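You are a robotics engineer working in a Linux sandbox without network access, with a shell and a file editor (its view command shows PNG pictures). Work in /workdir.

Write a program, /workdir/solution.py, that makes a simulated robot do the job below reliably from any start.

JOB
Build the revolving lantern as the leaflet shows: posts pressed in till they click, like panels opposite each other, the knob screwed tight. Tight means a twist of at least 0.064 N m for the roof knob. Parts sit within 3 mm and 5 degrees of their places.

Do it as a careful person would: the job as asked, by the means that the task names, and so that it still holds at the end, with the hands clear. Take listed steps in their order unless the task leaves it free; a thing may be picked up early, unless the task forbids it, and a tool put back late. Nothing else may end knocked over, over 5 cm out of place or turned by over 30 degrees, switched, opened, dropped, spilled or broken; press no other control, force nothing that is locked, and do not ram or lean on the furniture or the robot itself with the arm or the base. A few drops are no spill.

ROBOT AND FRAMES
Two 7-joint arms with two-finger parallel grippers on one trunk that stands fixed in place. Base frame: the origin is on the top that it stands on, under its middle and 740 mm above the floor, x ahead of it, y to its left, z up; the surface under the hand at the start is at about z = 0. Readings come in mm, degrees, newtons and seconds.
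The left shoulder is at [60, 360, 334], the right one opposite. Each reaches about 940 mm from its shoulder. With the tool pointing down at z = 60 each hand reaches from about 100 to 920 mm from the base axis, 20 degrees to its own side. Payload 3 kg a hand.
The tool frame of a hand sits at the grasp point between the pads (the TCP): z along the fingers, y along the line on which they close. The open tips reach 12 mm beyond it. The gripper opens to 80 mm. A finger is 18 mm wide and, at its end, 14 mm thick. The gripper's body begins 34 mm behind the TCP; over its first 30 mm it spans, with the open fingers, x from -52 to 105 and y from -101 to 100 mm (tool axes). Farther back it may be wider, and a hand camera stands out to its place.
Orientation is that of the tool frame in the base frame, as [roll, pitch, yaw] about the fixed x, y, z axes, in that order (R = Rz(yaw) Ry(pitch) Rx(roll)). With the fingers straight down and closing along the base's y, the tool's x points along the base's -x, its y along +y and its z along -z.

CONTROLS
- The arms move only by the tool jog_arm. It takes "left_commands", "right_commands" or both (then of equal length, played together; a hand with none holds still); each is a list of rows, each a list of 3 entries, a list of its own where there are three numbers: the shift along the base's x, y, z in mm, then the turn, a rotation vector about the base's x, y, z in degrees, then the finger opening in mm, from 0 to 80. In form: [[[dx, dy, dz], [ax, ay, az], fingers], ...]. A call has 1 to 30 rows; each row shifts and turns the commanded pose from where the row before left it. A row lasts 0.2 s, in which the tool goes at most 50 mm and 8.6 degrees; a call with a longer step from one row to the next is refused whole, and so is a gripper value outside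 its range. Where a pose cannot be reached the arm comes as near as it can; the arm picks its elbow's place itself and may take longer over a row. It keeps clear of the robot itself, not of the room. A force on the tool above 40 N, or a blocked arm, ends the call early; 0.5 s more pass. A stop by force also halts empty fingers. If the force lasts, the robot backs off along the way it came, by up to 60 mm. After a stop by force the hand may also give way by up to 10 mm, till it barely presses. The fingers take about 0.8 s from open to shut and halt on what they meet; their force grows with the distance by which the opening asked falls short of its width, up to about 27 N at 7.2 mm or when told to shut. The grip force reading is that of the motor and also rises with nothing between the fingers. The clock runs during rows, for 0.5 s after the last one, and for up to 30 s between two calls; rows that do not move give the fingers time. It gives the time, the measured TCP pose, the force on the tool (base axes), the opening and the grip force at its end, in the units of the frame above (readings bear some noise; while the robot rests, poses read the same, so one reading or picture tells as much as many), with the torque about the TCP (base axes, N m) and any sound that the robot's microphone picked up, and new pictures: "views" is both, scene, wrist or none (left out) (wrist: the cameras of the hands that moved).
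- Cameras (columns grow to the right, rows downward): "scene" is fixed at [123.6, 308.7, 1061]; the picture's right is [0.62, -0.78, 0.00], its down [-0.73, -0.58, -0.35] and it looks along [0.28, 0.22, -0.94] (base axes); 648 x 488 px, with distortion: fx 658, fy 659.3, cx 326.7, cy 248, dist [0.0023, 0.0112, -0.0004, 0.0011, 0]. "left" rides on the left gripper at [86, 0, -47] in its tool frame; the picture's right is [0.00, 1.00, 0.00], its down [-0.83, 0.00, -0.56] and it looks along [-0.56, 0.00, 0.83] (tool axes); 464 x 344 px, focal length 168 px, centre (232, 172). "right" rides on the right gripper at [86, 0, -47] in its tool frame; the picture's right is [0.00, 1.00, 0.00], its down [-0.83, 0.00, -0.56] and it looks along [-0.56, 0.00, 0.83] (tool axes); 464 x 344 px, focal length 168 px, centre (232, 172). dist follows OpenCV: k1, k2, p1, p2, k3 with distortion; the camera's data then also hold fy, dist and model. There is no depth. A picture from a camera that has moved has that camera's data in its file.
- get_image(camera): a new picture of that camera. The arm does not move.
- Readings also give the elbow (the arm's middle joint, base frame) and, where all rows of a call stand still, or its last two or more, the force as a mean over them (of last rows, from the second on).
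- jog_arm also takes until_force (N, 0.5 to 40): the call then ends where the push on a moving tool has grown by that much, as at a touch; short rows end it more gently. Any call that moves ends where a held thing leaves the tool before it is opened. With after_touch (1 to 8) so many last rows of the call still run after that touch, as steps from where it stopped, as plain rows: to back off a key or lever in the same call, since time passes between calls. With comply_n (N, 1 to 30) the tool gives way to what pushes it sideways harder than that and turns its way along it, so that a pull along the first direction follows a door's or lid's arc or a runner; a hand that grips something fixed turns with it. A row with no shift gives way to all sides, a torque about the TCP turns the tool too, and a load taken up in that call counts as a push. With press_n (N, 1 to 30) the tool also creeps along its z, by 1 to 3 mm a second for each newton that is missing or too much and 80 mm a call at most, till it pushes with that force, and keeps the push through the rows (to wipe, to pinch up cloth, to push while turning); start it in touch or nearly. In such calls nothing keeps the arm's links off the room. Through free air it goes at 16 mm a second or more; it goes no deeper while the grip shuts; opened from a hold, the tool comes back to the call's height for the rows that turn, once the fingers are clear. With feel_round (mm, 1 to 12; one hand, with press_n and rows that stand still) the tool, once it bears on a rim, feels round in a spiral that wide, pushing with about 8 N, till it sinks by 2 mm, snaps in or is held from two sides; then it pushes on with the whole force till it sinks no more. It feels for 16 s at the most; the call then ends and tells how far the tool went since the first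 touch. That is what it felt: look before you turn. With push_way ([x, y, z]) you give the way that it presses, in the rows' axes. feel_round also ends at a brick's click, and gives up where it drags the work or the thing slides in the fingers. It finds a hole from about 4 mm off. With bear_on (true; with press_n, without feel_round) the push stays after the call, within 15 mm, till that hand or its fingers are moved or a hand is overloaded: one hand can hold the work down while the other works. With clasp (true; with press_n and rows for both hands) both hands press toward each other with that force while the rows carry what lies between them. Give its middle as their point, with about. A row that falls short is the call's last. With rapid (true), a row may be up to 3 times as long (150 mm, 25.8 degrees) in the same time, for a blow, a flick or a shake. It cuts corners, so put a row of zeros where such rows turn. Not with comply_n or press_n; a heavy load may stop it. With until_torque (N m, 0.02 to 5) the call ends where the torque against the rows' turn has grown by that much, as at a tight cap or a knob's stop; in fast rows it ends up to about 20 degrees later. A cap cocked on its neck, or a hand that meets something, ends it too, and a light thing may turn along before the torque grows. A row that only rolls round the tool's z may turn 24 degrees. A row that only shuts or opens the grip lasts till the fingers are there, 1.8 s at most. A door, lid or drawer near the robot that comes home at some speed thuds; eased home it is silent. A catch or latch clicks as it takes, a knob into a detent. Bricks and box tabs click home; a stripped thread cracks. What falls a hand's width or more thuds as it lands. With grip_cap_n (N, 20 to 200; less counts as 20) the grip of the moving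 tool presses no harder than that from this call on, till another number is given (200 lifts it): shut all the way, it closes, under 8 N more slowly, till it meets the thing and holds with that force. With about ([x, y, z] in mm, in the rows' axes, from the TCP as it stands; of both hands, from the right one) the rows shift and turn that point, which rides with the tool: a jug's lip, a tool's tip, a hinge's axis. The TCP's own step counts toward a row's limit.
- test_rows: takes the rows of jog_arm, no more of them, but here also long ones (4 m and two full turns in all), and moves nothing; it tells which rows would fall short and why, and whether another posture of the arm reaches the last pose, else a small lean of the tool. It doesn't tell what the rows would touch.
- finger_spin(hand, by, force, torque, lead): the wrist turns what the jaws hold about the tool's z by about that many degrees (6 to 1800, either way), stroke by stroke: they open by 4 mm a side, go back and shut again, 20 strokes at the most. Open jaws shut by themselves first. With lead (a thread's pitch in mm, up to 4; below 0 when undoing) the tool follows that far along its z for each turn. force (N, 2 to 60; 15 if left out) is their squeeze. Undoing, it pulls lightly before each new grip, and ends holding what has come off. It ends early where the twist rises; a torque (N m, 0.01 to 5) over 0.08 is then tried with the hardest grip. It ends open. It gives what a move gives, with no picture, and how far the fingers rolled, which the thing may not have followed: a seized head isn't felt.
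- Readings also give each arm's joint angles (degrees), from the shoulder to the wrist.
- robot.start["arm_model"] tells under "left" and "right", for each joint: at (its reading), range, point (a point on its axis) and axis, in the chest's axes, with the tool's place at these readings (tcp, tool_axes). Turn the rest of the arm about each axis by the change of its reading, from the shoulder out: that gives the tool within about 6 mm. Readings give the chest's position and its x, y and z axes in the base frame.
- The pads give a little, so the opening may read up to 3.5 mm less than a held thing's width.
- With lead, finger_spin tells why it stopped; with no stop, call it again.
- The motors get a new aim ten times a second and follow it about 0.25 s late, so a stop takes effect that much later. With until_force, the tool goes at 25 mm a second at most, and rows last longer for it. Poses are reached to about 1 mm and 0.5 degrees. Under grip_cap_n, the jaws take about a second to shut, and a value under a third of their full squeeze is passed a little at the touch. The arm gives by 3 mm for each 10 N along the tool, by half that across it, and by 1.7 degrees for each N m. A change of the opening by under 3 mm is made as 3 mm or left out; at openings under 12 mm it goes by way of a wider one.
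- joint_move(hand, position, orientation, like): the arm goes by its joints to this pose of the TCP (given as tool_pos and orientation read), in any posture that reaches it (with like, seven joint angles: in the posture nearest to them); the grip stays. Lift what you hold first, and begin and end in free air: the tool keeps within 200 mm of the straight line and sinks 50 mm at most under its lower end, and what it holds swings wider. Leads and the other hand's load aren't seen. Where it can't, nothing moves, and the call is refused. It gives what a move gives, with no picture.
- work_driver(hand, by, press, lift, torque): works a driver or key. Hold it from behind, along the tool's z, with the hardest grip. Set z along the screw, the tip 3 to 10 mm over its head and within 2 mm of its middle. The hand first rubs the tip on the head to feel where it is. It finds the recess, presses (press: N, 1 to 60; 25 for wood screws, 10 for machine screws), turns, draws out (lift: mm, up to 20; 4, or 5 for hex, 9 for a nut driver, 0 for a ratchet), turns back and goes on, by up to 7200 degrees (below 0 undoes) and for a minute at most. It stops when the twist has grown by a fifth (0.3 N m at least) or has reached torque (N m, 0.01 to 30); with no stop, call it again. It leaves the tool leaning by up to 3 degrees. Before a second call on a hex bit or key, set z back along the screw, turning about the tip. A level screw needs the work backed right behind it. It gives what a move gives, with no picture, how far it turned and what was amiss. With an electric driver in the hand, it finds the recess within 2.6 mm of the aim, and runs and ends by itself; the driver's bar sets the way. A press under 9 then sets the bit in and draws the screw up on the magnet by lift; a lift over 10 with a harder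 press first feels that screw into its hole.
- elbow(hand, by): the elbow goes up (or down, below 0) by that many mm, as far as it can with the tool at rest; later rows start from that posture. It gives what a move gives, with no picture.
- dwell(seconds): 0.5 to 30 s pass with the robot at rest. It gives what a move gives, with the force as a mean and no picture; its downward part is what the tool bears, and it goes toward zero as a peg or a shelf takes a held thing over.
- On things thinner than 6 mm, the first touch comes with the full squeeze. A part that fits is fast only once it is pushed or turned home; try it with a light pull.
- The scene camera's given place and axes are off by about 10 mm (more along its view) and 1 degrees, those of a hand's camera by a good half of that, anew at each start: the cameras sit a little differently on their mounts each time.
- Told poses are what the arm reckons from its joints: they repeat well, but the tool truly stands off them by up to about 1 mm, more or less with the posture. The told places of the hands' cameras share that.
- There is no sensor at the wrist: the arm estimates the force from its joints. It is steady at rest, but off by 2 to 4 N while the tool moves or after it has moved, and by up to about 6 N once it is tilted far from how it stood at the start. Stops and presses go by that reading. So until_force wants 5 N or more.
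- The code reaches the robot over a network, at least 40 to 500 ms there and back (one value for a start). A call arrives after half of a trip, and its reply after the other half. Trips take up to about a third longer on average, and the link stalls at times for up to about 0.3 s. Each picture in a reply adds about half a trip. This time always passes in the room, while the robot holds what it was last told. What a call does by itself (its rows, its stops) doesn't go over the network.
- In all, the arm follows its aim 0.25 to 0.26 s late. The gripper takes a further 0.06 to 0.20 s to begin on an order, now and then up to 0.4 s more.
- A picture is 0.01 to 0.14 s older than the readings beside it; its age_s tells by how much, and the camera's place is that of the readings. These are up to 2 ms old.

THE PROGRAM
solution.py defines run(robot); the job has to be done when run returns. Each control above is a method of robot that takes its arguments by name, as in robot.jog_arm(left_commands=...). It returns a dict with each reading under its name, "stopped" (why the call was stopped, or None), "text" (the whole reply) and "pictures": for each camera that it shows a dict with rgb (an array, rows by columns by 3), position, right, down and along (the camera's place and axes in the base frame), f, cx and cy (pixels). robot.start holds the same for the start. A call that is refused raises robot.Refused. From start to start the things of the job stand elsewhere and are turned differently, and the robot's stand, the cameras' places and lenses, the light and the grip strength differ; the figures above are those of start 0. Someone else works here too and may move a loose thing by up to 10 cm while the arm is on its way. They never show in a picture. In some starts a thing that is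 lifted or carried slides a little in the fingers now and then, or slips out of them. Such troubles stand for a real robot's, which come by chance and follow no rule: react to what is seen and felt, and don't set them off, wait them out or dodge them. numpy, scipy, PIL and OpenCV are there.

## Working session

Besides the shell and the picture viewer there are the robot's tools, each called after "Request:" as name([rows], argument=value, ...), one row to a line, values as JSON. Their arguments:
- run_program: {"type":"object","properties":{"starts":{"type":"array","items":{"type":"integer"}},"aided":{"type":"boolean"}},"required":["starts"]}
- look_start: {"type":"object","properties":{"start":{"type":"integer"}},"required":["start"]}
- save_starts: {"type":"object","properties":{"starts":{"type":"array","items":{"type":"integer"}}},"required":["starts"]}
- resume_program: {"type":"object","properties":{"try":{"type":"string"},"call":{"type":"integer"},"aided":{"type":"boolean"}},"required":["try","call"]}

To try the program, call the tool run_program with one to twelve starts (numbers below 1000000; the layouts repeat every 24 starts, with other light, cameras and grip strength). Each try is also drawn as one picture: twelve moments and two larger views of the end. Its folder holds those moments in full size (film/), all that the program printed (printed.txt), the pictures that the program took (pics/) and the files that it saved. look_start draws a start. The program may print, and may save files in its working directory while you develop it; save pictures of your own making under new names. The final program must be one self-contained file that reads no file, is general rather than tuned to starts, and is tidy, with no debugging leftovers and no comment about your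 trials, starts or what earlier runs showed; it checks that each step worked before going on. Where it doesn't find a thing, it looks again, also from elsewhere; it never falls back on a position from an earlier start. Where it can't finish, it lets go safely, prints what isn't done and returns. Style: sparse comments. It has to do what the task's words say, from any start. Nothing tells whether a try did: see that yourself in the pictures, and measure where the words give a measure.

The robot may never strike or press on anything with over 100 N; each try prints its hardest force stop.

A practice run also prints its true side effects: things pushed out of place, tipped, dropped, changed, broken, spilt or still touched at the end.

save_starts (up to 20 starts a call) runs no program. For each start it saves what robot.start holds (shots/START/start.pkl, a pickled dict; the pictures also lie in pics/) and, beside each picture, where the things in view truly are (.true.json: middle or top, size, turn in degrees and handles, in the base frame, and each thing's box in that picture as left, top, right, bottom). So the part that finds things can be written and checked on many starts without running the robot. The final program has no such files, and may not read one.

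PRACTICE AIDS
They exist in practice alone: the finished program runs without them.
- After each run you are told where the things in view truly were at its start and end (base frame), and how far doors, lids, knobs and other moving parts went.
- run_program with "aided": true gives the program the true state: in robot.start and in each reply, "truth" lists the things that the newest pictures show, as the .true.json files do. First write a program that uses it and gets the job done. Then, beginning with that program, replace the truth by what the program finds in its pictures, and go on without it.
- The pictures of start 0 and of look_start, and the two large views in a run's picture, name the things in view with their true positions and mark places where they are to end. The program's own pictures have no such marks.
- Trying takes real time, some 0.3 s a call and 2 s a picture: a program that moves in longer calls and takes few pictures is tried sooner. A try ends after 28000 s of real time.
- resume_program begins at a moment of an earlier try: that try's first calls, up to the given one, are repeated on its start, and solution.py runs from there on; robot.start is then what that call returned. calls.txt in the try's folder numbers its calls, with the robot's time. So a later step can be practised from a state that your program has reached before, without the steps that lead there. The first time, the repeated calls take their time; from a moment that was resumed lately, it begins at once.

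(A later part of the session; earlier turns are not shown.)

View /workdir/tmp/a.png

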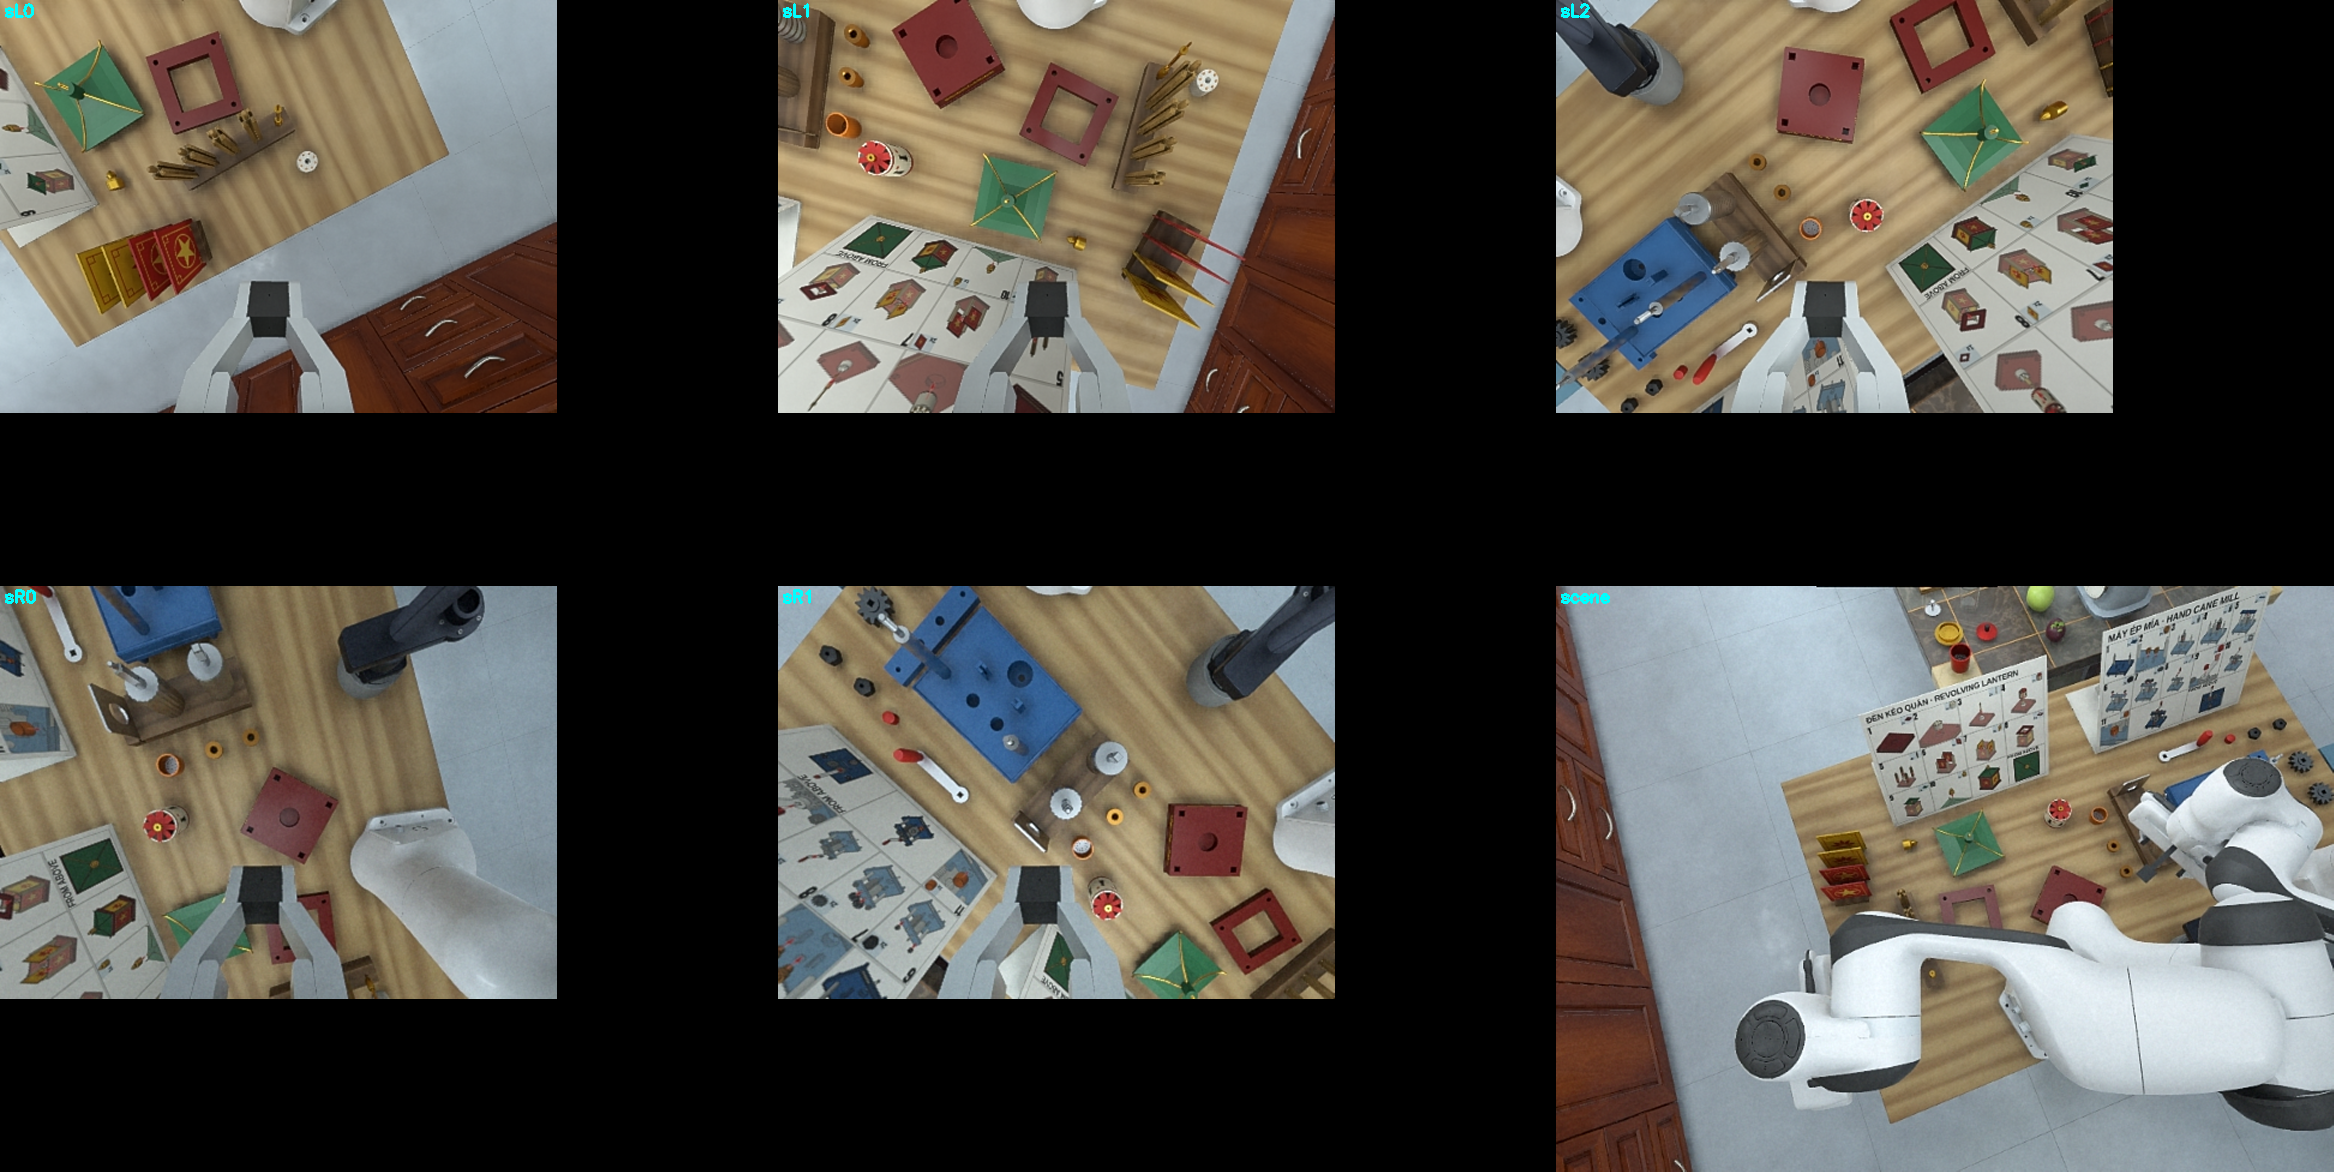

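View /workdir/tmp/b.png

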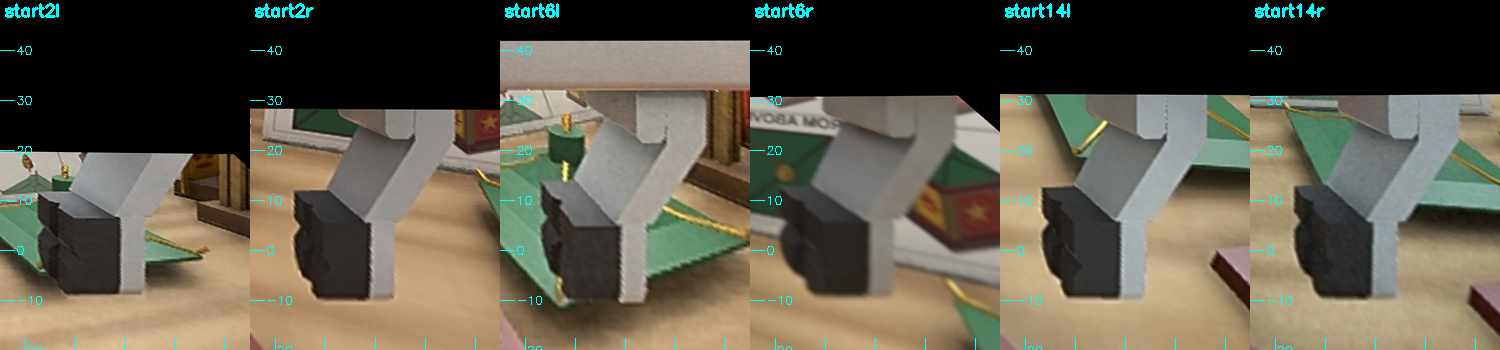

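```bash
cd /workdir; ls; ls src dev tmp runs; wc -l src/* dev/*; cat src/a_geom.py src/b_vision.py
```

```text
dev
pics
runs
shots
solution.py
src
start0
tmp
dev:
e1.py
e2.py
e3.py
e4.py
mont.py
tlib.py
vis.py
xlib.py
ylib.py

runs:
003_start0
004_start1
005_start1
006_start14
006_start2
006_start6

src:
a_geom.py
b_vision.py
c_parts.py
d_arm.py
e_space.py

tmp:
a.png
b.png
c.png
cal.py
k.py
lay.py
lay2.py
leaf.png
m0.png
m1.png
m2.png
m3.png
z.py
   74 src/a_geom.py
  205 src/b_vision.py
  136 src/c_parts.py
  158 src/d_arm.py
   76 src/e_space.py
   35 dev/e1.py
   31 dev/e2.py
   24 dev/e3.py
   38 dev/e4.py
   23 dev/mont.py
   14 dev/tlib.py
   80 dev/vis.py
   59 dev/xlib.py
   20 dev/ylib.py
  973 total
"""Builds the revolving lantern with two arms, guided by the hand cameras and by touch."""
import itertools

import cv2
import numpy as np
from scipy.spatial.transform import Rotation

UP = np.array([0.0, 0.0, 1.0])
HANDS = ("left", "right")


# ---------------------------------------------------------------- geometry

def turn(vector):
    return Rotation.from_rotvec(np.radians(np.asarray(vector, float))).as_matrix()


def turn_of(matrix):
    return np.degrees(Rotation.from_matrix(matrix[:3, :3]).as_rotvec())


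def pose(position=(0, 0, 0), rotation=None):
    result = np.eye(4)
    result[:3, 3] = position
    if rotation is not None:
        result[:3, :3] = rotation
    return result


def flat(x=0.0, y=0.0, z=0.0, yaw=0.0):
    return pose((x, y, z), turn((0, 0, yaw)))


def nudge(six):
    return pose(six[:3], turn(six[3:6]))


def moved(frame, shift):
    return pose(frame[:3, 3] + shift, frame[:3, :3])


def inverse(frame):
    return pose(-frame[:3, :3].T @ frame[:3, 3], frame[:3, :3].T)


def apply(frame, points):
    return np.asarray(points, float) @ frame[:3, :3].T + frame[:3, 3]


def unit(vectors):
    vectors = np.asarray(vectors, float)
    return vectors / np.maximum(np.linalg.norm(vectors, axis=-1, keepdims=True), 1e-9)


def wrap(angle, period=360.0):
    return (angle + period / 2) % period - period / 2


def yaw_of(frame):
    return np.degrees(np.arctan2(frame[1, 0], frame[0, 0]))


def lean_of(frame):
    return np.degrees(np.arccos(np.clip(frame[2, 2], -1, 1)))


def downward(yaw, tilt=0.0):
    """Tool axes with the hand camera facing `yaw` and the fingers tipped that way by `tilt`."""
    return turn((0, 0, yaw)) @ turn((0, -tilt, 0)) @ np.diag([-1.0, 1.0, -1.0])


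def apart(a, b):
    return np.linalg.norm(a[:3, 3] - b[:3, 3])


# ---------------------------------------------------------------- pictures and edge fitting

# How the log colour changes across an edge, towards its marked side.
ANY, DARK, LIGHT, RED, GREEN, BRASS, WHITE = range(7)
CONTRASTS = np.array([(0, 0, 0), (-0.33, -0.33, -0.33), (0.33, 0.33, 0.33), (1, -1, 0),
                      (-1, 1, 0), (0.5, 0.5, -1), (-1, 0, 1)])


class View:
    def __init__(self, picture, hand=None, tool=None, gap=80.0):
        self.rgb = np.asarray(picture["rgb"], np.float32)
        axes = np.column_stack([picture["right"], picture["down"], picture["along"]])
        self.told = pose(picture["position"], Rotation.from_matrix(axes).as_matrix())
        self.camera = self.told
        self.focal = np.array([picture["f"], picture.get("fy", picture["f"])], float)
        self.centre = np.array([picture["cx"], picture["cy"]], float) - 0.5
        self.dist = np.asarray(picture.get("dist", np.zeros(5)), float)
        self.hand, self.tool, self.gap = hand, tool, gap

    def project(self, points, camera=None):
        local = apply(inverse(self.camera if camera is None else camera), points)
        xy = local[..., :2] / np.maximum(local[..., 2:], 1e-3)
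        r2 = np.minimum((xy ** 2).sum(-1, keepdims=True), 4.0)
        return xy * (1 + r2 * (self.dist[0] + r2 * self.dist[1])) * self.focal + self.centre

    def inside(self, pixels, margin=2.0):
        size = np.array(self.rgb.shape[1::-1]) - 1
        return ((pixels >= margin) & (pixels <= size - margin)).all(-1)

    def sample(self, pixels, image=None):
        grid = np.clip(pixels, -10, 2000).astype(np.float32)
        image = self.rgb if image is None else image
        return cv2.remap(image, grid, None, cv2.INTER_LINEAR, borderMode=cv2.BORDER_REPLICATE)


class Shape:
    """A rigid part: sampled edges, turned surfaces and the convex solids that hide things."""

    def __init__(self):
        self.edges = np.zeros((0, 10))
        self.cones = []
        self.solids = []

    def add(self, points, along, side, kind):
        rows = [np.broadcast_to(part, points.shape) for part in (points, along, side)]
        self.edges = np.vstack([self.edges, np.column_stack(rows + [np.full(len(points), kind)])])

    def line(self, a, b, side=(0, 0, 0), kind=ANY, count=12):
        a, b = np.asarray(a, float), np.asarray(b, float)
        self.add(a + np.linspace(0.14, 0.86, count)[:, None] * (b - a) if count < 6 else
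                 a + np.linspace(0.05, 0.95, count)[:, None] * (b - a), unit(b - a), side, kind)

    def square(self, half, z, kind=ANY, count=16, at=(0, 0), inward=True):
        for k in range(4):
            frame = flat(*at, z, 90 * k)
            a, b = apply(frame, [(half, -half, 0), (half, half, 0)])
            self.line(a, b, frame[:3, 0] * (-1 if inward else 1), kind, count)

    def ring(self, radius, z, kind=ANY, count=24, at=(0, 0), side=None):
        angle = np.arange(count) * 2 * np.pi / count
        out = np.column_stack([np.cos(angle), np.sin(angle), 0 * angle])
        self.add(out * radius + (*at, z), np.cross(UP, out), -out if side is None else side, kind)

    def block(self, low, high, frame=np.eye(4)):
        normals = np.vstack([frame[:3, :3].T, -frame[:3, :3].T])
        self.solids.append((normals, np.concatenate([high, np.negative(low)]) + normals @ frame[:3, 3]))

    def cone(self, r0, z0, r1, z1, kind=ANY, count=6, at=(0, 0), sides=12):
        angle = np.arange(sides) * 2 * np.pi / sides
        slope = (r1 - r0) / (z1 - z0)
        normals = np.column_stack([np.cos(angle), np.sin(angle), np.full(sides, -slope)])
        shrink = np.cos(np.pi / sides) if sides > 4 else 1.0
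        offsets = (r0 - slope * z0) - (1 - shrink) * max(r0, r1) + normals[:, :2] @ at
        scale = np.hypot(1, slope)
        self.solids.append((np.vstack([normals / scale, UP, -UP]), np.append(offsets / scale, [z1, -z0])))
        if count:
            self.cones.append((r0, z0, r1, z1, kind, count, np.array([*at, 0.0])))

    def outline(self, eye):
        """All edges as seen from `eye`, the outlines of the turned surfaces included."""
        rows = [self.edges]
        for r0, z0, r1, z1, kind, count, at in self.cones:
            d = eye - at
            cosine = (r0 + (r1 - r0) * (d[2] - z0) / (z1 - z0)) / max(np.hypot(d[0], d[1]), 1e-6)
            for sign in (-1, 1):
                angle = np.arctan2(d[1], d[0]) + sign * np.arccos(np.clip(cosine, -1, 1))
                out = np.array([np.cos(angle), np.sin(angle), 0.0])
                a, b = at + out * r0 + UP * z0, at + out * r1 + UP * z1
                block = np.zeros((count, 10))
                block[:, :3] = a + np.linspace(0.15, 0.85, count)[:, None] * (b - a)
                block[:, 3:6] = unit(b - a) if abs(cosine) < 0.95 else 0.0
                block[:, 6:9], block[:, 9] = -out, kind
                rows.append(block)
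        return np.vstack(rows)

    def hides(self, frame, eye, points, grow=-0.3):
        back = inverse(frame)
        eye, points = apply(back, eye), apply(back, points)
        hidden = np.zeros(len(points), bool)
        for normals, offsets in self.solids:
            room = offsets + grow - normals @ eye
            rate = (points - eye) @ normals.T
            cross = room / np.where(np.abs(rate) < 1e-9, 1e-9, rate)
            enter = np.where(rate < 0, cross, 0).max(1)
            leave = np.where(rate >= 0, cross, 1).min(1)
            hidden |= np.maximum(enter, 0) < np.minimum(leave, 1)
        return hidden


def fingers(gap):
    shape = Shape()
    for side in (-1, 1):
        for inner, outer, z0, z1 in ((-1, 19, -16, 16), (2, 30, -70, -12)):
            ys = sorted([side * (gap / 2 + inner), side * (gap / 2 + outer)])
            shape.block((-13, ys[0], z0), (13, ys[1], z1))
    shape.block((-35, -105, -90), (35, 105, -22))
    return shape


class Sight:
    """The edges of one part that one picture should show."""

    def __init__(self, view, camera, shape, frame, others=()):
        self.view = view
        eye = camera[:3, 3]
        edges = shape.outline(apply(inverse(frame), eye))
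        points = apply(frame, edges[:, :3])
        pixels = view.project(points, camera)
        along = view.project(apply(frame, edges[:, :3] + 0.1 * edges[:, 3:6]), camera) - pixels
        side = view.project(apply(frame, edges[:, :3] + 0.1 * edges[:, 6:9]), camera) - pixels
        depth = (points - eye) @ camera[:3, 2]
        keep = view.inside(pixels, 3) & (depth > 20)
        keep &= np.linalg.norm(along, axis=1) * depth > 0.015 * view.focal[0]
        keep &= ~shape.hides(frame, eye, points)
        blockers = list(others) + ([(fingers(view.gap), view.tool)] if view.tool is not None else [])
        for other, where in blockers:
            keep &= ~other.hides(where, eye, points - 2.0 * unit(points - eye), 0.7)
        normal = unit(along[:, ::-1] * (1, -1))
        normal *= np.where((normal * side).sum(1) < 0, -1, 1)[:, None]
        self.keep, self.points, self.pixels = keep, edges[keep, :3], pixels[keep]
        self.normal, self.kinds = normal[keep], edges[keep, 9].astype(int)

    def profile(self, reach):
        """Edge strength across each edge point, in half pixels out to `reach`."""
        steps = np.arange(-2 * reach - 4, 2 * reach + 5) * 0.5
        line = self.pixels[:, None] + steps[None, :, None] * self.normal[:, None]
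        tangent = self.normal[:, None, ::-1] * (1, -1)
        colours = sum(self.view.sample(line + k * tangent) for k in (-0.8, 0, 0.8)) / 3
        slope = np.linalg.norm(colours[:, 5:-3] + colours[:, 6:-2] - colours[:, 3:-5] - colours[:, 2:-6], axis=2)
        change = np.log(colours[:, 7:-1] + 12) - np.log(colours[:, 1:-7] + 12)
        agree = np.einsum("nkc,nc->nk", change, CONTRASTS[self.kinds])
        gate = np.where(self.kinds[:, None] == ANY, 1.0, np.clip((agree - 0.01) / 0.07, 0, 1))
        gate = gate * self.view.inside(line[:, 4:-4], 1)
        return slope / 2, gate

    def measure(self, reach):
        """Up to three picture edges for each point: offsets along its normal, and weights."""
        slope, gate = self.profile(reach)
        left, mid, right = slope[:, :-2], slope[:, 1:-1], slope[:, 2:]
        near = cv2.dilate(slope.astype(np.float32), np.ones((1, 7), np.uint8))[:, 1:-1]
        worth = np.where((mid >= left) & (mid > right) & (mid > 0.55 * near), mid * gate[:, 1:-1], 0)
        where = np.arange(mid.shape[1]) + 1 + 0.5 * (left - right) / np.minimum(left - 2 * mid + right, -1e-6)
        best = np.argsort(-worth, axis=1)[:, :3]
        worth = np.take_along_axis(worth, best, 1)
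        self.offsets = np.take_along_axis(where, best, 1) * 0.5 - reach
        self.weights = np.clip((worth - 6) / 22, 0, 1) * (worth > 0.3 * worth[:, :1])


def fit(layout, spread, reaches=(6, 4, 2, 2), start=None):
    """Fits the parameters of `layout` to the pictures; gives them, the share of edges met and their doubt."""
    spread = np.asarray(spread, float)
    x = np.zeros(len(spread)) if start is None else np.array(start, float)
    share, doubt = 0.0, spread
    for reach in reaches:
        sights = [Sight(*entry) for entry in layout(x)]
        if sum(len(s.points) for s in sights) < 8:
            return x, 0.0, spread
        used = [i for i, s in enumerate(sights) if len(s.points)]
        for i in used:
            sights[i].measure(reach)

        def shifts(values):
            entries = layout(values)
            return np.concatenate([
                ((sights[i].view.project(apply(entries[i][3], sights[i].points), entries[i][1])
                  - sights[i].pixels) * sights[i].normal).sum(1) for i in used])

        slopes = np.column_stack([shifts(x + step) / 0.01 for step in np.eye(len(x)) * 0.01])
        offsets = np.vstack([sights[i].offsets for i in used])
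        weights = np.vstack([sights[i].weights for i in used])
        change = np.zeros(len(x))
        for width in np.geomspace(reach * 0.6, reach * 0.25, 5):
            miss = offsets - (slopes @ change)[:, None]
            votes = weights * np.exp(-0.5 * (miss / width) ** 2)
            pick = votes.argmax(1)[:, None]
            weight = np.take_along_axis(votes, pick, 1)[:, 0] / 0.6 ** 2
            normal = slopes.T @ (slopes * weight[:, None]) + np.diag(spread ** -2.0)
            target = np.take_along_axis(offsets, pick, 1)[:, 0]
            change = np.linalg.solve(normal, slopes.T @ (weight * target) - x / spread ** 2)
        x = x + change
        share = float(((np.abs(miss) < 0.9) & (weights > 0.15)).any(1).mean())
        doubt = np.sqrt(np.diag(np.linalg.inv(normal)))
    return x, share, doubt
```

```bash
cd /workdir; cat src/c_parts.py src/d_arm.py src/e_space.py
```

```text
# ---------------------------------------------------------------- the kit (mm; each part's origin is its foot)

BASE_TOP, LAMP_SEAT, POST_SEAT, SOCKET = 22.0, 14.0, 8.0, 54.0
CORNERS = [(SOCKET, SOCKET), (-SOCKET, SOCKET), (-SOCKET, -SOCKET), (SOCKET, -SOCKET)]
RACK_PITCH, PANEL_PITCH = 45.0, 40.0


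def base_shape():
    shape = Shape()
    shape.square(68, 22, ANY, 20)
    shape.square(70, 0, RED, 10)
    shape.ring(18.6, 22, ANY, 24)
    for corner in CORNERS:
        shape.square(5.6, 22, DARK, 4, corner)
    shape.block((-68, -68, 0), (68, 68, 22))
    shape.block((-70, -70, 0), (70, 70, 4))
    return shape


def lamp_shape():
    shape = Shape()
    shape.cone(18, 0, 18, 22, WHITE, 6)
    shape.ring(17.8, 22, LIGHT, 32)
    shape.ring(18, 0, WHITE, 24)
    shape.ring(4.9, 22, DARK, 16)
    return shape


def spindle_shape():
    shape = Shape()
    for r0, z0, r1, z1, count in ((3, 2, 3, 20, 5), (7, 22, 7, 36, 5), (7, 36, 5.2, 42, 2), (3, 42, 3, 85, 14),
                                  (5.5, 85, 5.5, 88, 0), (2, 88, 2, 99, 4), (2, 99, 0.6, 104, 2)):
        shape.cone(r0, z0, r1, z1, BRASS, count)
    shape.ring(5.5, 88, ANY, 12)
    shape.ring(5.2, 42, ANY, 10)
    shape.ring(7, 22, BRASS, 12)
    return shape


def drum_shape():
    shape = Shape()
    shape.cone(27.8, 0, 27.8, 51, ANY, 8)
    shape.cone(6, 51, 6, 58, count=0)
    shape.ring(27.8, 51, ANY, 32)
    shape.ring(27.8, 0, RED, 32, side=UP)
    shape.ring(6.1, 58, ANY, 16)
    shape.ring(2.2, 58, DARK, 8)
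    return shape


def post_shape():
    shape = Shape()
    for k in range(4):
        frame = flat(yaw=90 * k)
        x, y = frame[:3, 0], frame[:3, 1]
        for sign in (-1, 1):
            edge = 9 * x + 2.2 * sign * y
            shape.line(edge + 14 * UP, edge + 118 * UP, -sign * y, DARK, 12)
            shape.line(edge + 14 * UP, 9 * x + 9 * sign * y + 14 * UP, count=3)
            shape.line(7.6 * x + 3.6 * sign * y + 122 * UP, 7.6 * x + 7.6 * sign * y + 122 * UP, count=2)
        shape.line(9 * (x + y) + 14 * UP, 9 * (x + y) + 118 * UP, count=12)
        shape.line(4.5 * (x - y), 4.5 * (x + y), count=3)
        shape.line(5.5 * (x + y) + 2 * UP, 5.5 * (x + y) + 14 * UP, count=3)
    shape.block((-9, -9, 14), (9, 9, 119))
    shape.block((-7.6, -7.6, 119), (7.6, 7.6, 122))
    shape.block((-5, -5, 0), (5, 5, 14))
    shape.cone(4, 122, 4, 133, ANY, 3)
    shape.cone(4, 133, 2.3, 137, ANY, 0)
    shape.ring(2.3, 137, ANY, 8)
    return shape


def panel_shape():
    shape = Shape()
    for y in (-1.5, 1.5):
        corners = [(-49, y, 0), (49, y, 0), (49, y, 108), (-49, y, 108)]
        for a, b in zip(corners, corners[1:] + corners[:1]):
            shape.line(a, b, count=14)
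    for x, z in itertools.product((-49, 49), (0, 108)):
        shape.line((x, -1.5, z), (x, 1.5, z), count=3)
    shape.block((-49, -1.5, 0), (49, 1.5, 108))
    return shape


def frame_shape():
    shape = Shape()
    for z, count in ((11, 20), (0, 10)):
        shape.square(68, z, ANY if z else RED, count)
        shape.square(40, z, ANY if z else RED, count * 2 // 3, inward=False)
    for k, corner in enumerate(CORNERS):
        shape.ring(4.45, 11, ANY, 10, corner)
        shape.block((40, -68, 0), (68, 68, 11), flat(yaw=90 * k))
    return shape


def roof_shape():
    shape = Shape()
    shape.square(66, 17, ANY, 20)
    shape.square(66, 13, GREEN, 10)
    shape.block((-66, -66, 13), (66, 66, 17))
    shape.block((-39, -39, 0), (39, 39, 13))
    shape.cone(66, 17, 40, 24, count=0, sides=4)
    shape.cone(40, 24, 9, 43, count=0, sides=4)
    shape.cone(10.9, 44, 10.9, 61, ANY, 4)
    shape.ring(10.9, 61, ANY, 20)
    shape.cone(2.8, 61, 2.8, 71, BRASS, 3)
    shape.ring(2.1, 72, ANY, 8)
    return shape


def knob_shape():
    shape = Shape()
    for r0, z0, r1, z1, count in ((13, 0, 12.8, 17, 8), (12, 17.3, 5.5, 21, 2), (5.5, 21, 7.7, 27, 3),
                                  (7.7, 27, 4.7, 32, 3), (4.7, 32, 0.6, 36, 3)):
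        shape.cone(r0, z0, r1, z1, BRASS, count)
    shape.ring(13, 0, ANY, 24)
    shape.ring(12.3, 17.3, ANY, 24)
    shape.ring(3.2, 0, DARK, 10)
    return shape


def slab_shape(x, y, height):
    shape = Shape()
    for z in (0, height):
        corners = [(-x, -y, z), (x, -y, z), (x, y, z), (-x, y, z)]
        for a, b in zip(corners, corners[1:] + corners[:1]):
            shape.line(a, b, count=int(np.linalg.norm(np.subtract(a, b)) / 10) + 2)
    shape.block((-x, -y, 0), (x, y, height))
    return shape


SHAPES = {"base": base_shape(), "lamp": lamp_shape(), "spindle": spindle_shape(), "drum": drum_shape(),
          "post": post_shape(), "panel": panel_shape(), "frame": frame_shape(), "roof": roof_shape(),
          "knob": knob_shape(), "rack": slab_shape(112, 22, 19), "stand": slab_shape(30, 80, 22)}


# ---------------------------------------------------------------- arms

MOUNT = np.array([86.0, 0.0, -47.0])
MOUNT_AXES = turn((0, -34.24, 0)) @ turn((0, 0, 90))


class Failed(Exception):
    pass


class Arm:
    def __init__(self, robot, hand):
        self.robot, self.hand, self.reading = robot, hand, robot.start
        model = robot.start["arm_model"][hand]
        self.axes = unit(model["axis"])
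        self.points = np.array(model["point"]) + robot.start["chest position"]
        self.rest = np.array(model["at"])
        self.limits = np.array(model["range"])
        axes = Rotation.from_matrix(np.transpose(model["tool_axes"])).as_matrix()
        self.rest_tool = pose(np.add(model["tcp"], robot.start["chest position"]), axes)
        self.shoulder = self.points[0]
        self.sense = np.sign(self.axes[0, 2])
        self.opening = 80.0
        self.lens = np.zeros(6)

    @property
    def tool(self):
        angles = self.reading[self.hand + "_orientation"]
        return pose(self.reading[self.hand + "_tool_pos"], Rotation.from_euler("xyz", angles, degrees=True).as_matrix())

    @property
    def gap(self):
        return self.reading[self.hand + "_finger_gap"]

    @property
    def force(self):
        return np.array(self.reading[self.hand + "_wrist_force"])

    @property
    def joints(self):
        return np.array(self.reading[self.hand + "_joint angles"])

    def chain(self, joints):
        """Tool poses and each joint's axis and point, for many sets of joint angles."""
        frames = np.tile(np.eye(4), (len(joints), 1, 1))
        axes, points = [], []
        for axis, point, angle in zip(self.axes, self.points, np.radians(joints - self.rest).T):
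            axes.append(frames[:, :3, :3] @ axis)
            points.append(frames[:, :3, :3] @ point + frames[:, :3, 3])
            link = np.tile(np.eye(4), (len(joints), 1, 1))
            link[:, :3, :3] = Rotation.from_rotvec(angle[:, None] * axis).as_matrix()
            link[:, :3, 3] = point - link[:, :3, :3] @ point
            frames = frames @ link
        return frames @ self.rest_tool, np.stack(axes, 1), np.stack(points, 1)

    def bearing(self, position):
        offset = np.asarray(position)[..., :2] - self.shoulder[:2]
        return np.degrees(np.arctan2(offset[..., 1], offset[..., 0])), np.linalg.norm(offset, axis=-1)

    def solve(self, tools):
        """Elbow-up joint angles for many tool poses, and how far each falls short."""
        tools = np.asarray(tools)
        heading = self.bearing(tools[:, :3, 3] - 200 * tools[:, :3, 2])[0]
        yaw = np.degrees(np.arctan2(-tools[:, 0, 1], tools[:, 1, 1]))
        joints = np.tile([0.0, 15.0, 0.0, 115.0, 0.0, 50.0, 0.0], (len(tools), 1))
        joints[:, 0] = self.sense * heading
        joints[:, 6] = wrap(self.sense * (heading - yaw) + 45) - 45
        for _ in range(30):
            reached, axes, points = self.chain(joints)
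            twist = Rotation.from_matrix(tools[:, :3, :3] @ reached[:, :3, :3].transpose(0, 2, 1)).as_rotvec()
            error = np.hstack([(tools - reached)[:, :3, 3], 300 * twist])
            slopes = np.concatenate([np.cross(axes, reached[:, None, :3, 3] - points), 300 * axes], 2)
            slopes[:, 2] = 0
            step = np.linalg.solve(slopes @ slopes.transpose(0, 2, 1) + 150 * np.eye(7), slopes @ error[..., None])[..., 0]
            joints += np.degrees(step) / np.maximum(1, np.abs(step).max(1, keepdims=True) / 0.3)
            joints[:, 3] = np.clip(joints[:, 3], 30, 200)
        return joints, np.linalg.norm(error, axis=1)

    def strain(self, tools):
        """Zero for an easy pose; grows near the joints' ends and is large beyond them."""
        joints, short = self.solve(tools)
        low = np.array([-140, -70, -1, 50, -70, -5, -180]) - joints
        high = joints - np.array([140, 75, 1, 163, 70, 150, 90])
        over = np.maximum(np.maximum(low, high), 0) / np.array([15, 20, 1, 8, 35, 20, 15])
        over[:, 3] *= np.where(low[:, 3] > 0, 0.5, 1)
        return (over ** 2).sum(1) * 2 + 20 * (over > 1.25).any(1) + np.minimum(short / 2, 50) * (short > 2)

    def rows(self, tools, start=None, step=45.0, swing=8.0):
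        rows, last = [], self.tool if start is None else start
        for tool in tools:
            shift, twist = (tool - last)[:3, 3], turn_of(tool[:3, :3] @ last[:3, :3].T)
            count = int(max(1, np.ceil(np.linalg.norm(shift) / step), np.ceil(np.linalg.norm(twist) / swing)))
            rows += [[(shift / count).tolist(), (twist / count).tolist(), float(self.opening)]] * count
            last = tool
        return rows

    def rest_rows(self, count):
        return [[[0.0] * 3, [0.0] * 3, float(self.opening)]] * count

    def call(self, name, **arguments):
        self.reading = getattr(self.robot, name)(**arguments)
        return self.reading

    def jog(self, rows, look=False, **options):
        """Plays the rows; true if all of them ran without a stop."""
        for first in range(0, len(rows), 30):
            if look and first + 30 >= len(rows):
                options["views"] = "wrist"
            self.call("jog_arm", **{self.hand + "_commands": rows[first:first + 30]}, **options)
            if self.reading["stopped"] or "out of reach" in self.reading["text"]:
                return False
        return True

    def go(self, *tools, step=45.0, swing=8.0, rest=0, look=False, **options):
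        return self.jog(self.rows(tools, None, step, swing) + self.rest_rows(rest + look), look, **options)

    def grip(self, opening, **options):
        self.opening = float(np.clip(opening, 0, 80))
        return self.jog(self.rest_rows(2), **options)

    def view(self):
        picture = self.reading.get("pictures", {}).get(self.hand)
        if picture is None:
            picture = self.robot.get_image(camera=self.hand)["pictures"][self.hand]
        view = View(picture, self.hand, self.tool, self.gap)
        view.told = pose(apply(self.tool, MOUNT), view.told[:3, :3])
        view.camera = view.told @ nudge(self.lens)
        return view

    def route(self, start, goal, height):
        """Up, round the shoulder at a safe radius without unwinding the wrist, and down."""
        (a0, r0), (a1, r1) = self.bearing(start[:3, 3]), self.bearing(goal[:3, 3])
        yaws, leans = [], []
        for tool, angle in ((start, a0), (goal, a1)):
            yaw = np.degrees(np.arctan2(-tool[0, 1], tool[1, 1]))
            yaws.append(angle - self.sense * (wrap(self.sense * (angle - yaw) + 45) - 45))
            leans.append(turn_of(downward(yaw).T @ tool[:3, :3]))
        z0, z1 = max(start[2, 3], height), max(goal[2, 3], height)
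        count = int(max(1, np.ceil(abs(a1 - a0) / 20), np.ceil(abs(yaws[1] - yaws[0]) / 40)))
        tools = []
        for t in np.linspace(0, 1, count + 1):
            angle, radius = np.radians(a0 + t * (a1 - a0)), r0 + t * (r1 - r0)
            radius += max(0, 380 - radius) * min(1, 2.5 * min(t, 1 - t)) * min(1, abs(a1 - a0) / 40)
            x, y = self.shoulder[:2] + radius * np.array([np.cos(angle), np.sin(angle)])
            axes = downward(yaws[0] + t * (yaws[1] - yaws[0])) @ turn(leans[0] + t * (leans[1] - leans[0]))
            tools.append(pose((x, y, z0 + t * (z1 - z0)), axes))
        return tools[int(z0 == start[2, 3]):] + ([goal] if z1 > goal[2, 3] else [])

    def reaches(self, tools):
        rows = self.rows(tools, None, 2000, 170)
        return "every row is in reach" in self.robot.test_rows(**{self.hand + "_commands": rows})["text"]

    def raise_elbow(self):
        _, _, points = self.chain(np.vstack([self.joints, self.solve([self.tool])[0]]))
        if np.linalg.norm(points[0, 3] - points[1, 3]) > 70 and points[1, 3, 2] > points[0, 3, 2] + 3:
            self.call("elbow", hand=self.hand, by=float(points[1, 3, 2] - points[0, 3, 2]))


# ---------------------------------------------------------------- free space

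CELL = 4.0
GRID = np.stack(np.meshgrid(np.arange(-120, 800, CELL), np.arange(-480, 1000, CELL), indexing="ij"), -1)


def lift(points, z):
    return np.concatenate([points, np.full(points.shape[:-1] + (1,), float(z))], -1)


def cells(points):
    index = np.round((points[..., :2] - GRID[0, 0]) / CELL).astype(int)
    return np.clip(index[..., 0], 0, GRID.shape[0] - 1), np.clip(index[..., 1], 0, GRID.shape[1] - 1)


def disc(radius):
    size = 2 * int(round(radius / CELL)) + 1
    return cv2.getStructuringElement(cv2.MORPH_ELLIPSE, (size, size))


def box_points(low, high, pitch=7.0):
    axes = [np.linspace(a, b, int(np.ceil((b - a) / pitch)) + 1) for a, b in zip(low, high)]
    points = np.stack(np.meshgrid(*axes), -1).reshape(-1, 3)
    return points[(np.isclose(points, low) | np.isclose(points, high)).any(1)]


HAND_BODY = np.vstack([box_points((-23, -103, -100), (23, 103, -33), 9), box_points((-54, -18, -88), (-24, 18, -40)),
                       box_points((72, -15, -88), (111, 15, -44)), box_points((24, -5, -100), (76, 5, -70), 10),
                       box_points((-45, -45, -220), (45, 45, -108), 16), box_points((-75, -75, -160), (75, 75, -122), 25)])


def finger_points(gap):
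    one = np.vstack([box_points((-9, gap / 2, -12), (9, gap / 2 + 16, 12)),
                     box_points((-10, gap / 2 + 8, -33), (10, gap / 2 + 27, -24))])
    return np.vstack([one, one * (1, -1, 1)])


def height_map(things, ground):
    heights = ground.copy()
    for shape, frame in things:
        (i0, i1), (j0, j1) = cells(frame[:3, 3] + np.array([[-150], [150]]))
        local = apply(inverse(frame), lift(GRID[i0:i1, j0:j1], 0))
        for normals, offsets in shape.solids:
            rate = normals @ frame[2, :3]
            room = offsets + 0.5 * CELL * np.sqrt(np.maximum(1 - rate ** 2, 0)) - local @ normals.T
            cross = room / np.where(np.abs(rate) < 1e-6, 1e-6, rate)
            top = np.where(rate > -1e-6, cross, 1e4).min(-1)
            foot = np.where(rate > -1e-6, -1e4, cross).max(-1)
            heights[i0:i1, j0:j1] = np.maximum(heights[i0:i1, j0:j1], np.where(top > foot, top, 0))
    return heights


class Space:
    """Tells how near a hand comes to what stands on the table."""

    MARGINS = ((0, 60.0), (4, 5.0), (8, 1.5), (16, 0.6), (28, 0.25))

    def __init__(self, heights, clutter):
        self.levels = [cv2.dilate(heights, disc(margin)) for margin, _ in self.MARGINS]
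        self.clutter = cv2.dilate(clutter, disc(8))

    def cost(self, arm, tools, gap):
        tools = np.asarray(tools)
        points = np.vstack([HAND_BODY, finger_points(gap)])
        world = points @ tools[:, :3, :3].transpose(0, 2, 1) + tools[:, None, :3, 3]
        wrist = arm.chain(arm.solve(tools)[0])[2][:, 5]
        ball = 68 * unit(box_points((-1, -1, -1), (1, 1, 0), 0.4))
        world = np.concatenate([wrist[:, None] + ball, world], 1)
        body = np.arange(world.shape[1]) < len(ball) + len(HAND_BODY)
        where, z = cells(world), world[..., 2]
        cost = np.minimum((z < self.clutter[where]).sum(1) / 12.0, 12.0)
        for (margin, price), heights in zip(self.MARGINS, self.levels):
            cost += price * (z < heights[where] + np.where(body, min(2 + margin / 2, 7), -4)).any(1)
        return cost
```

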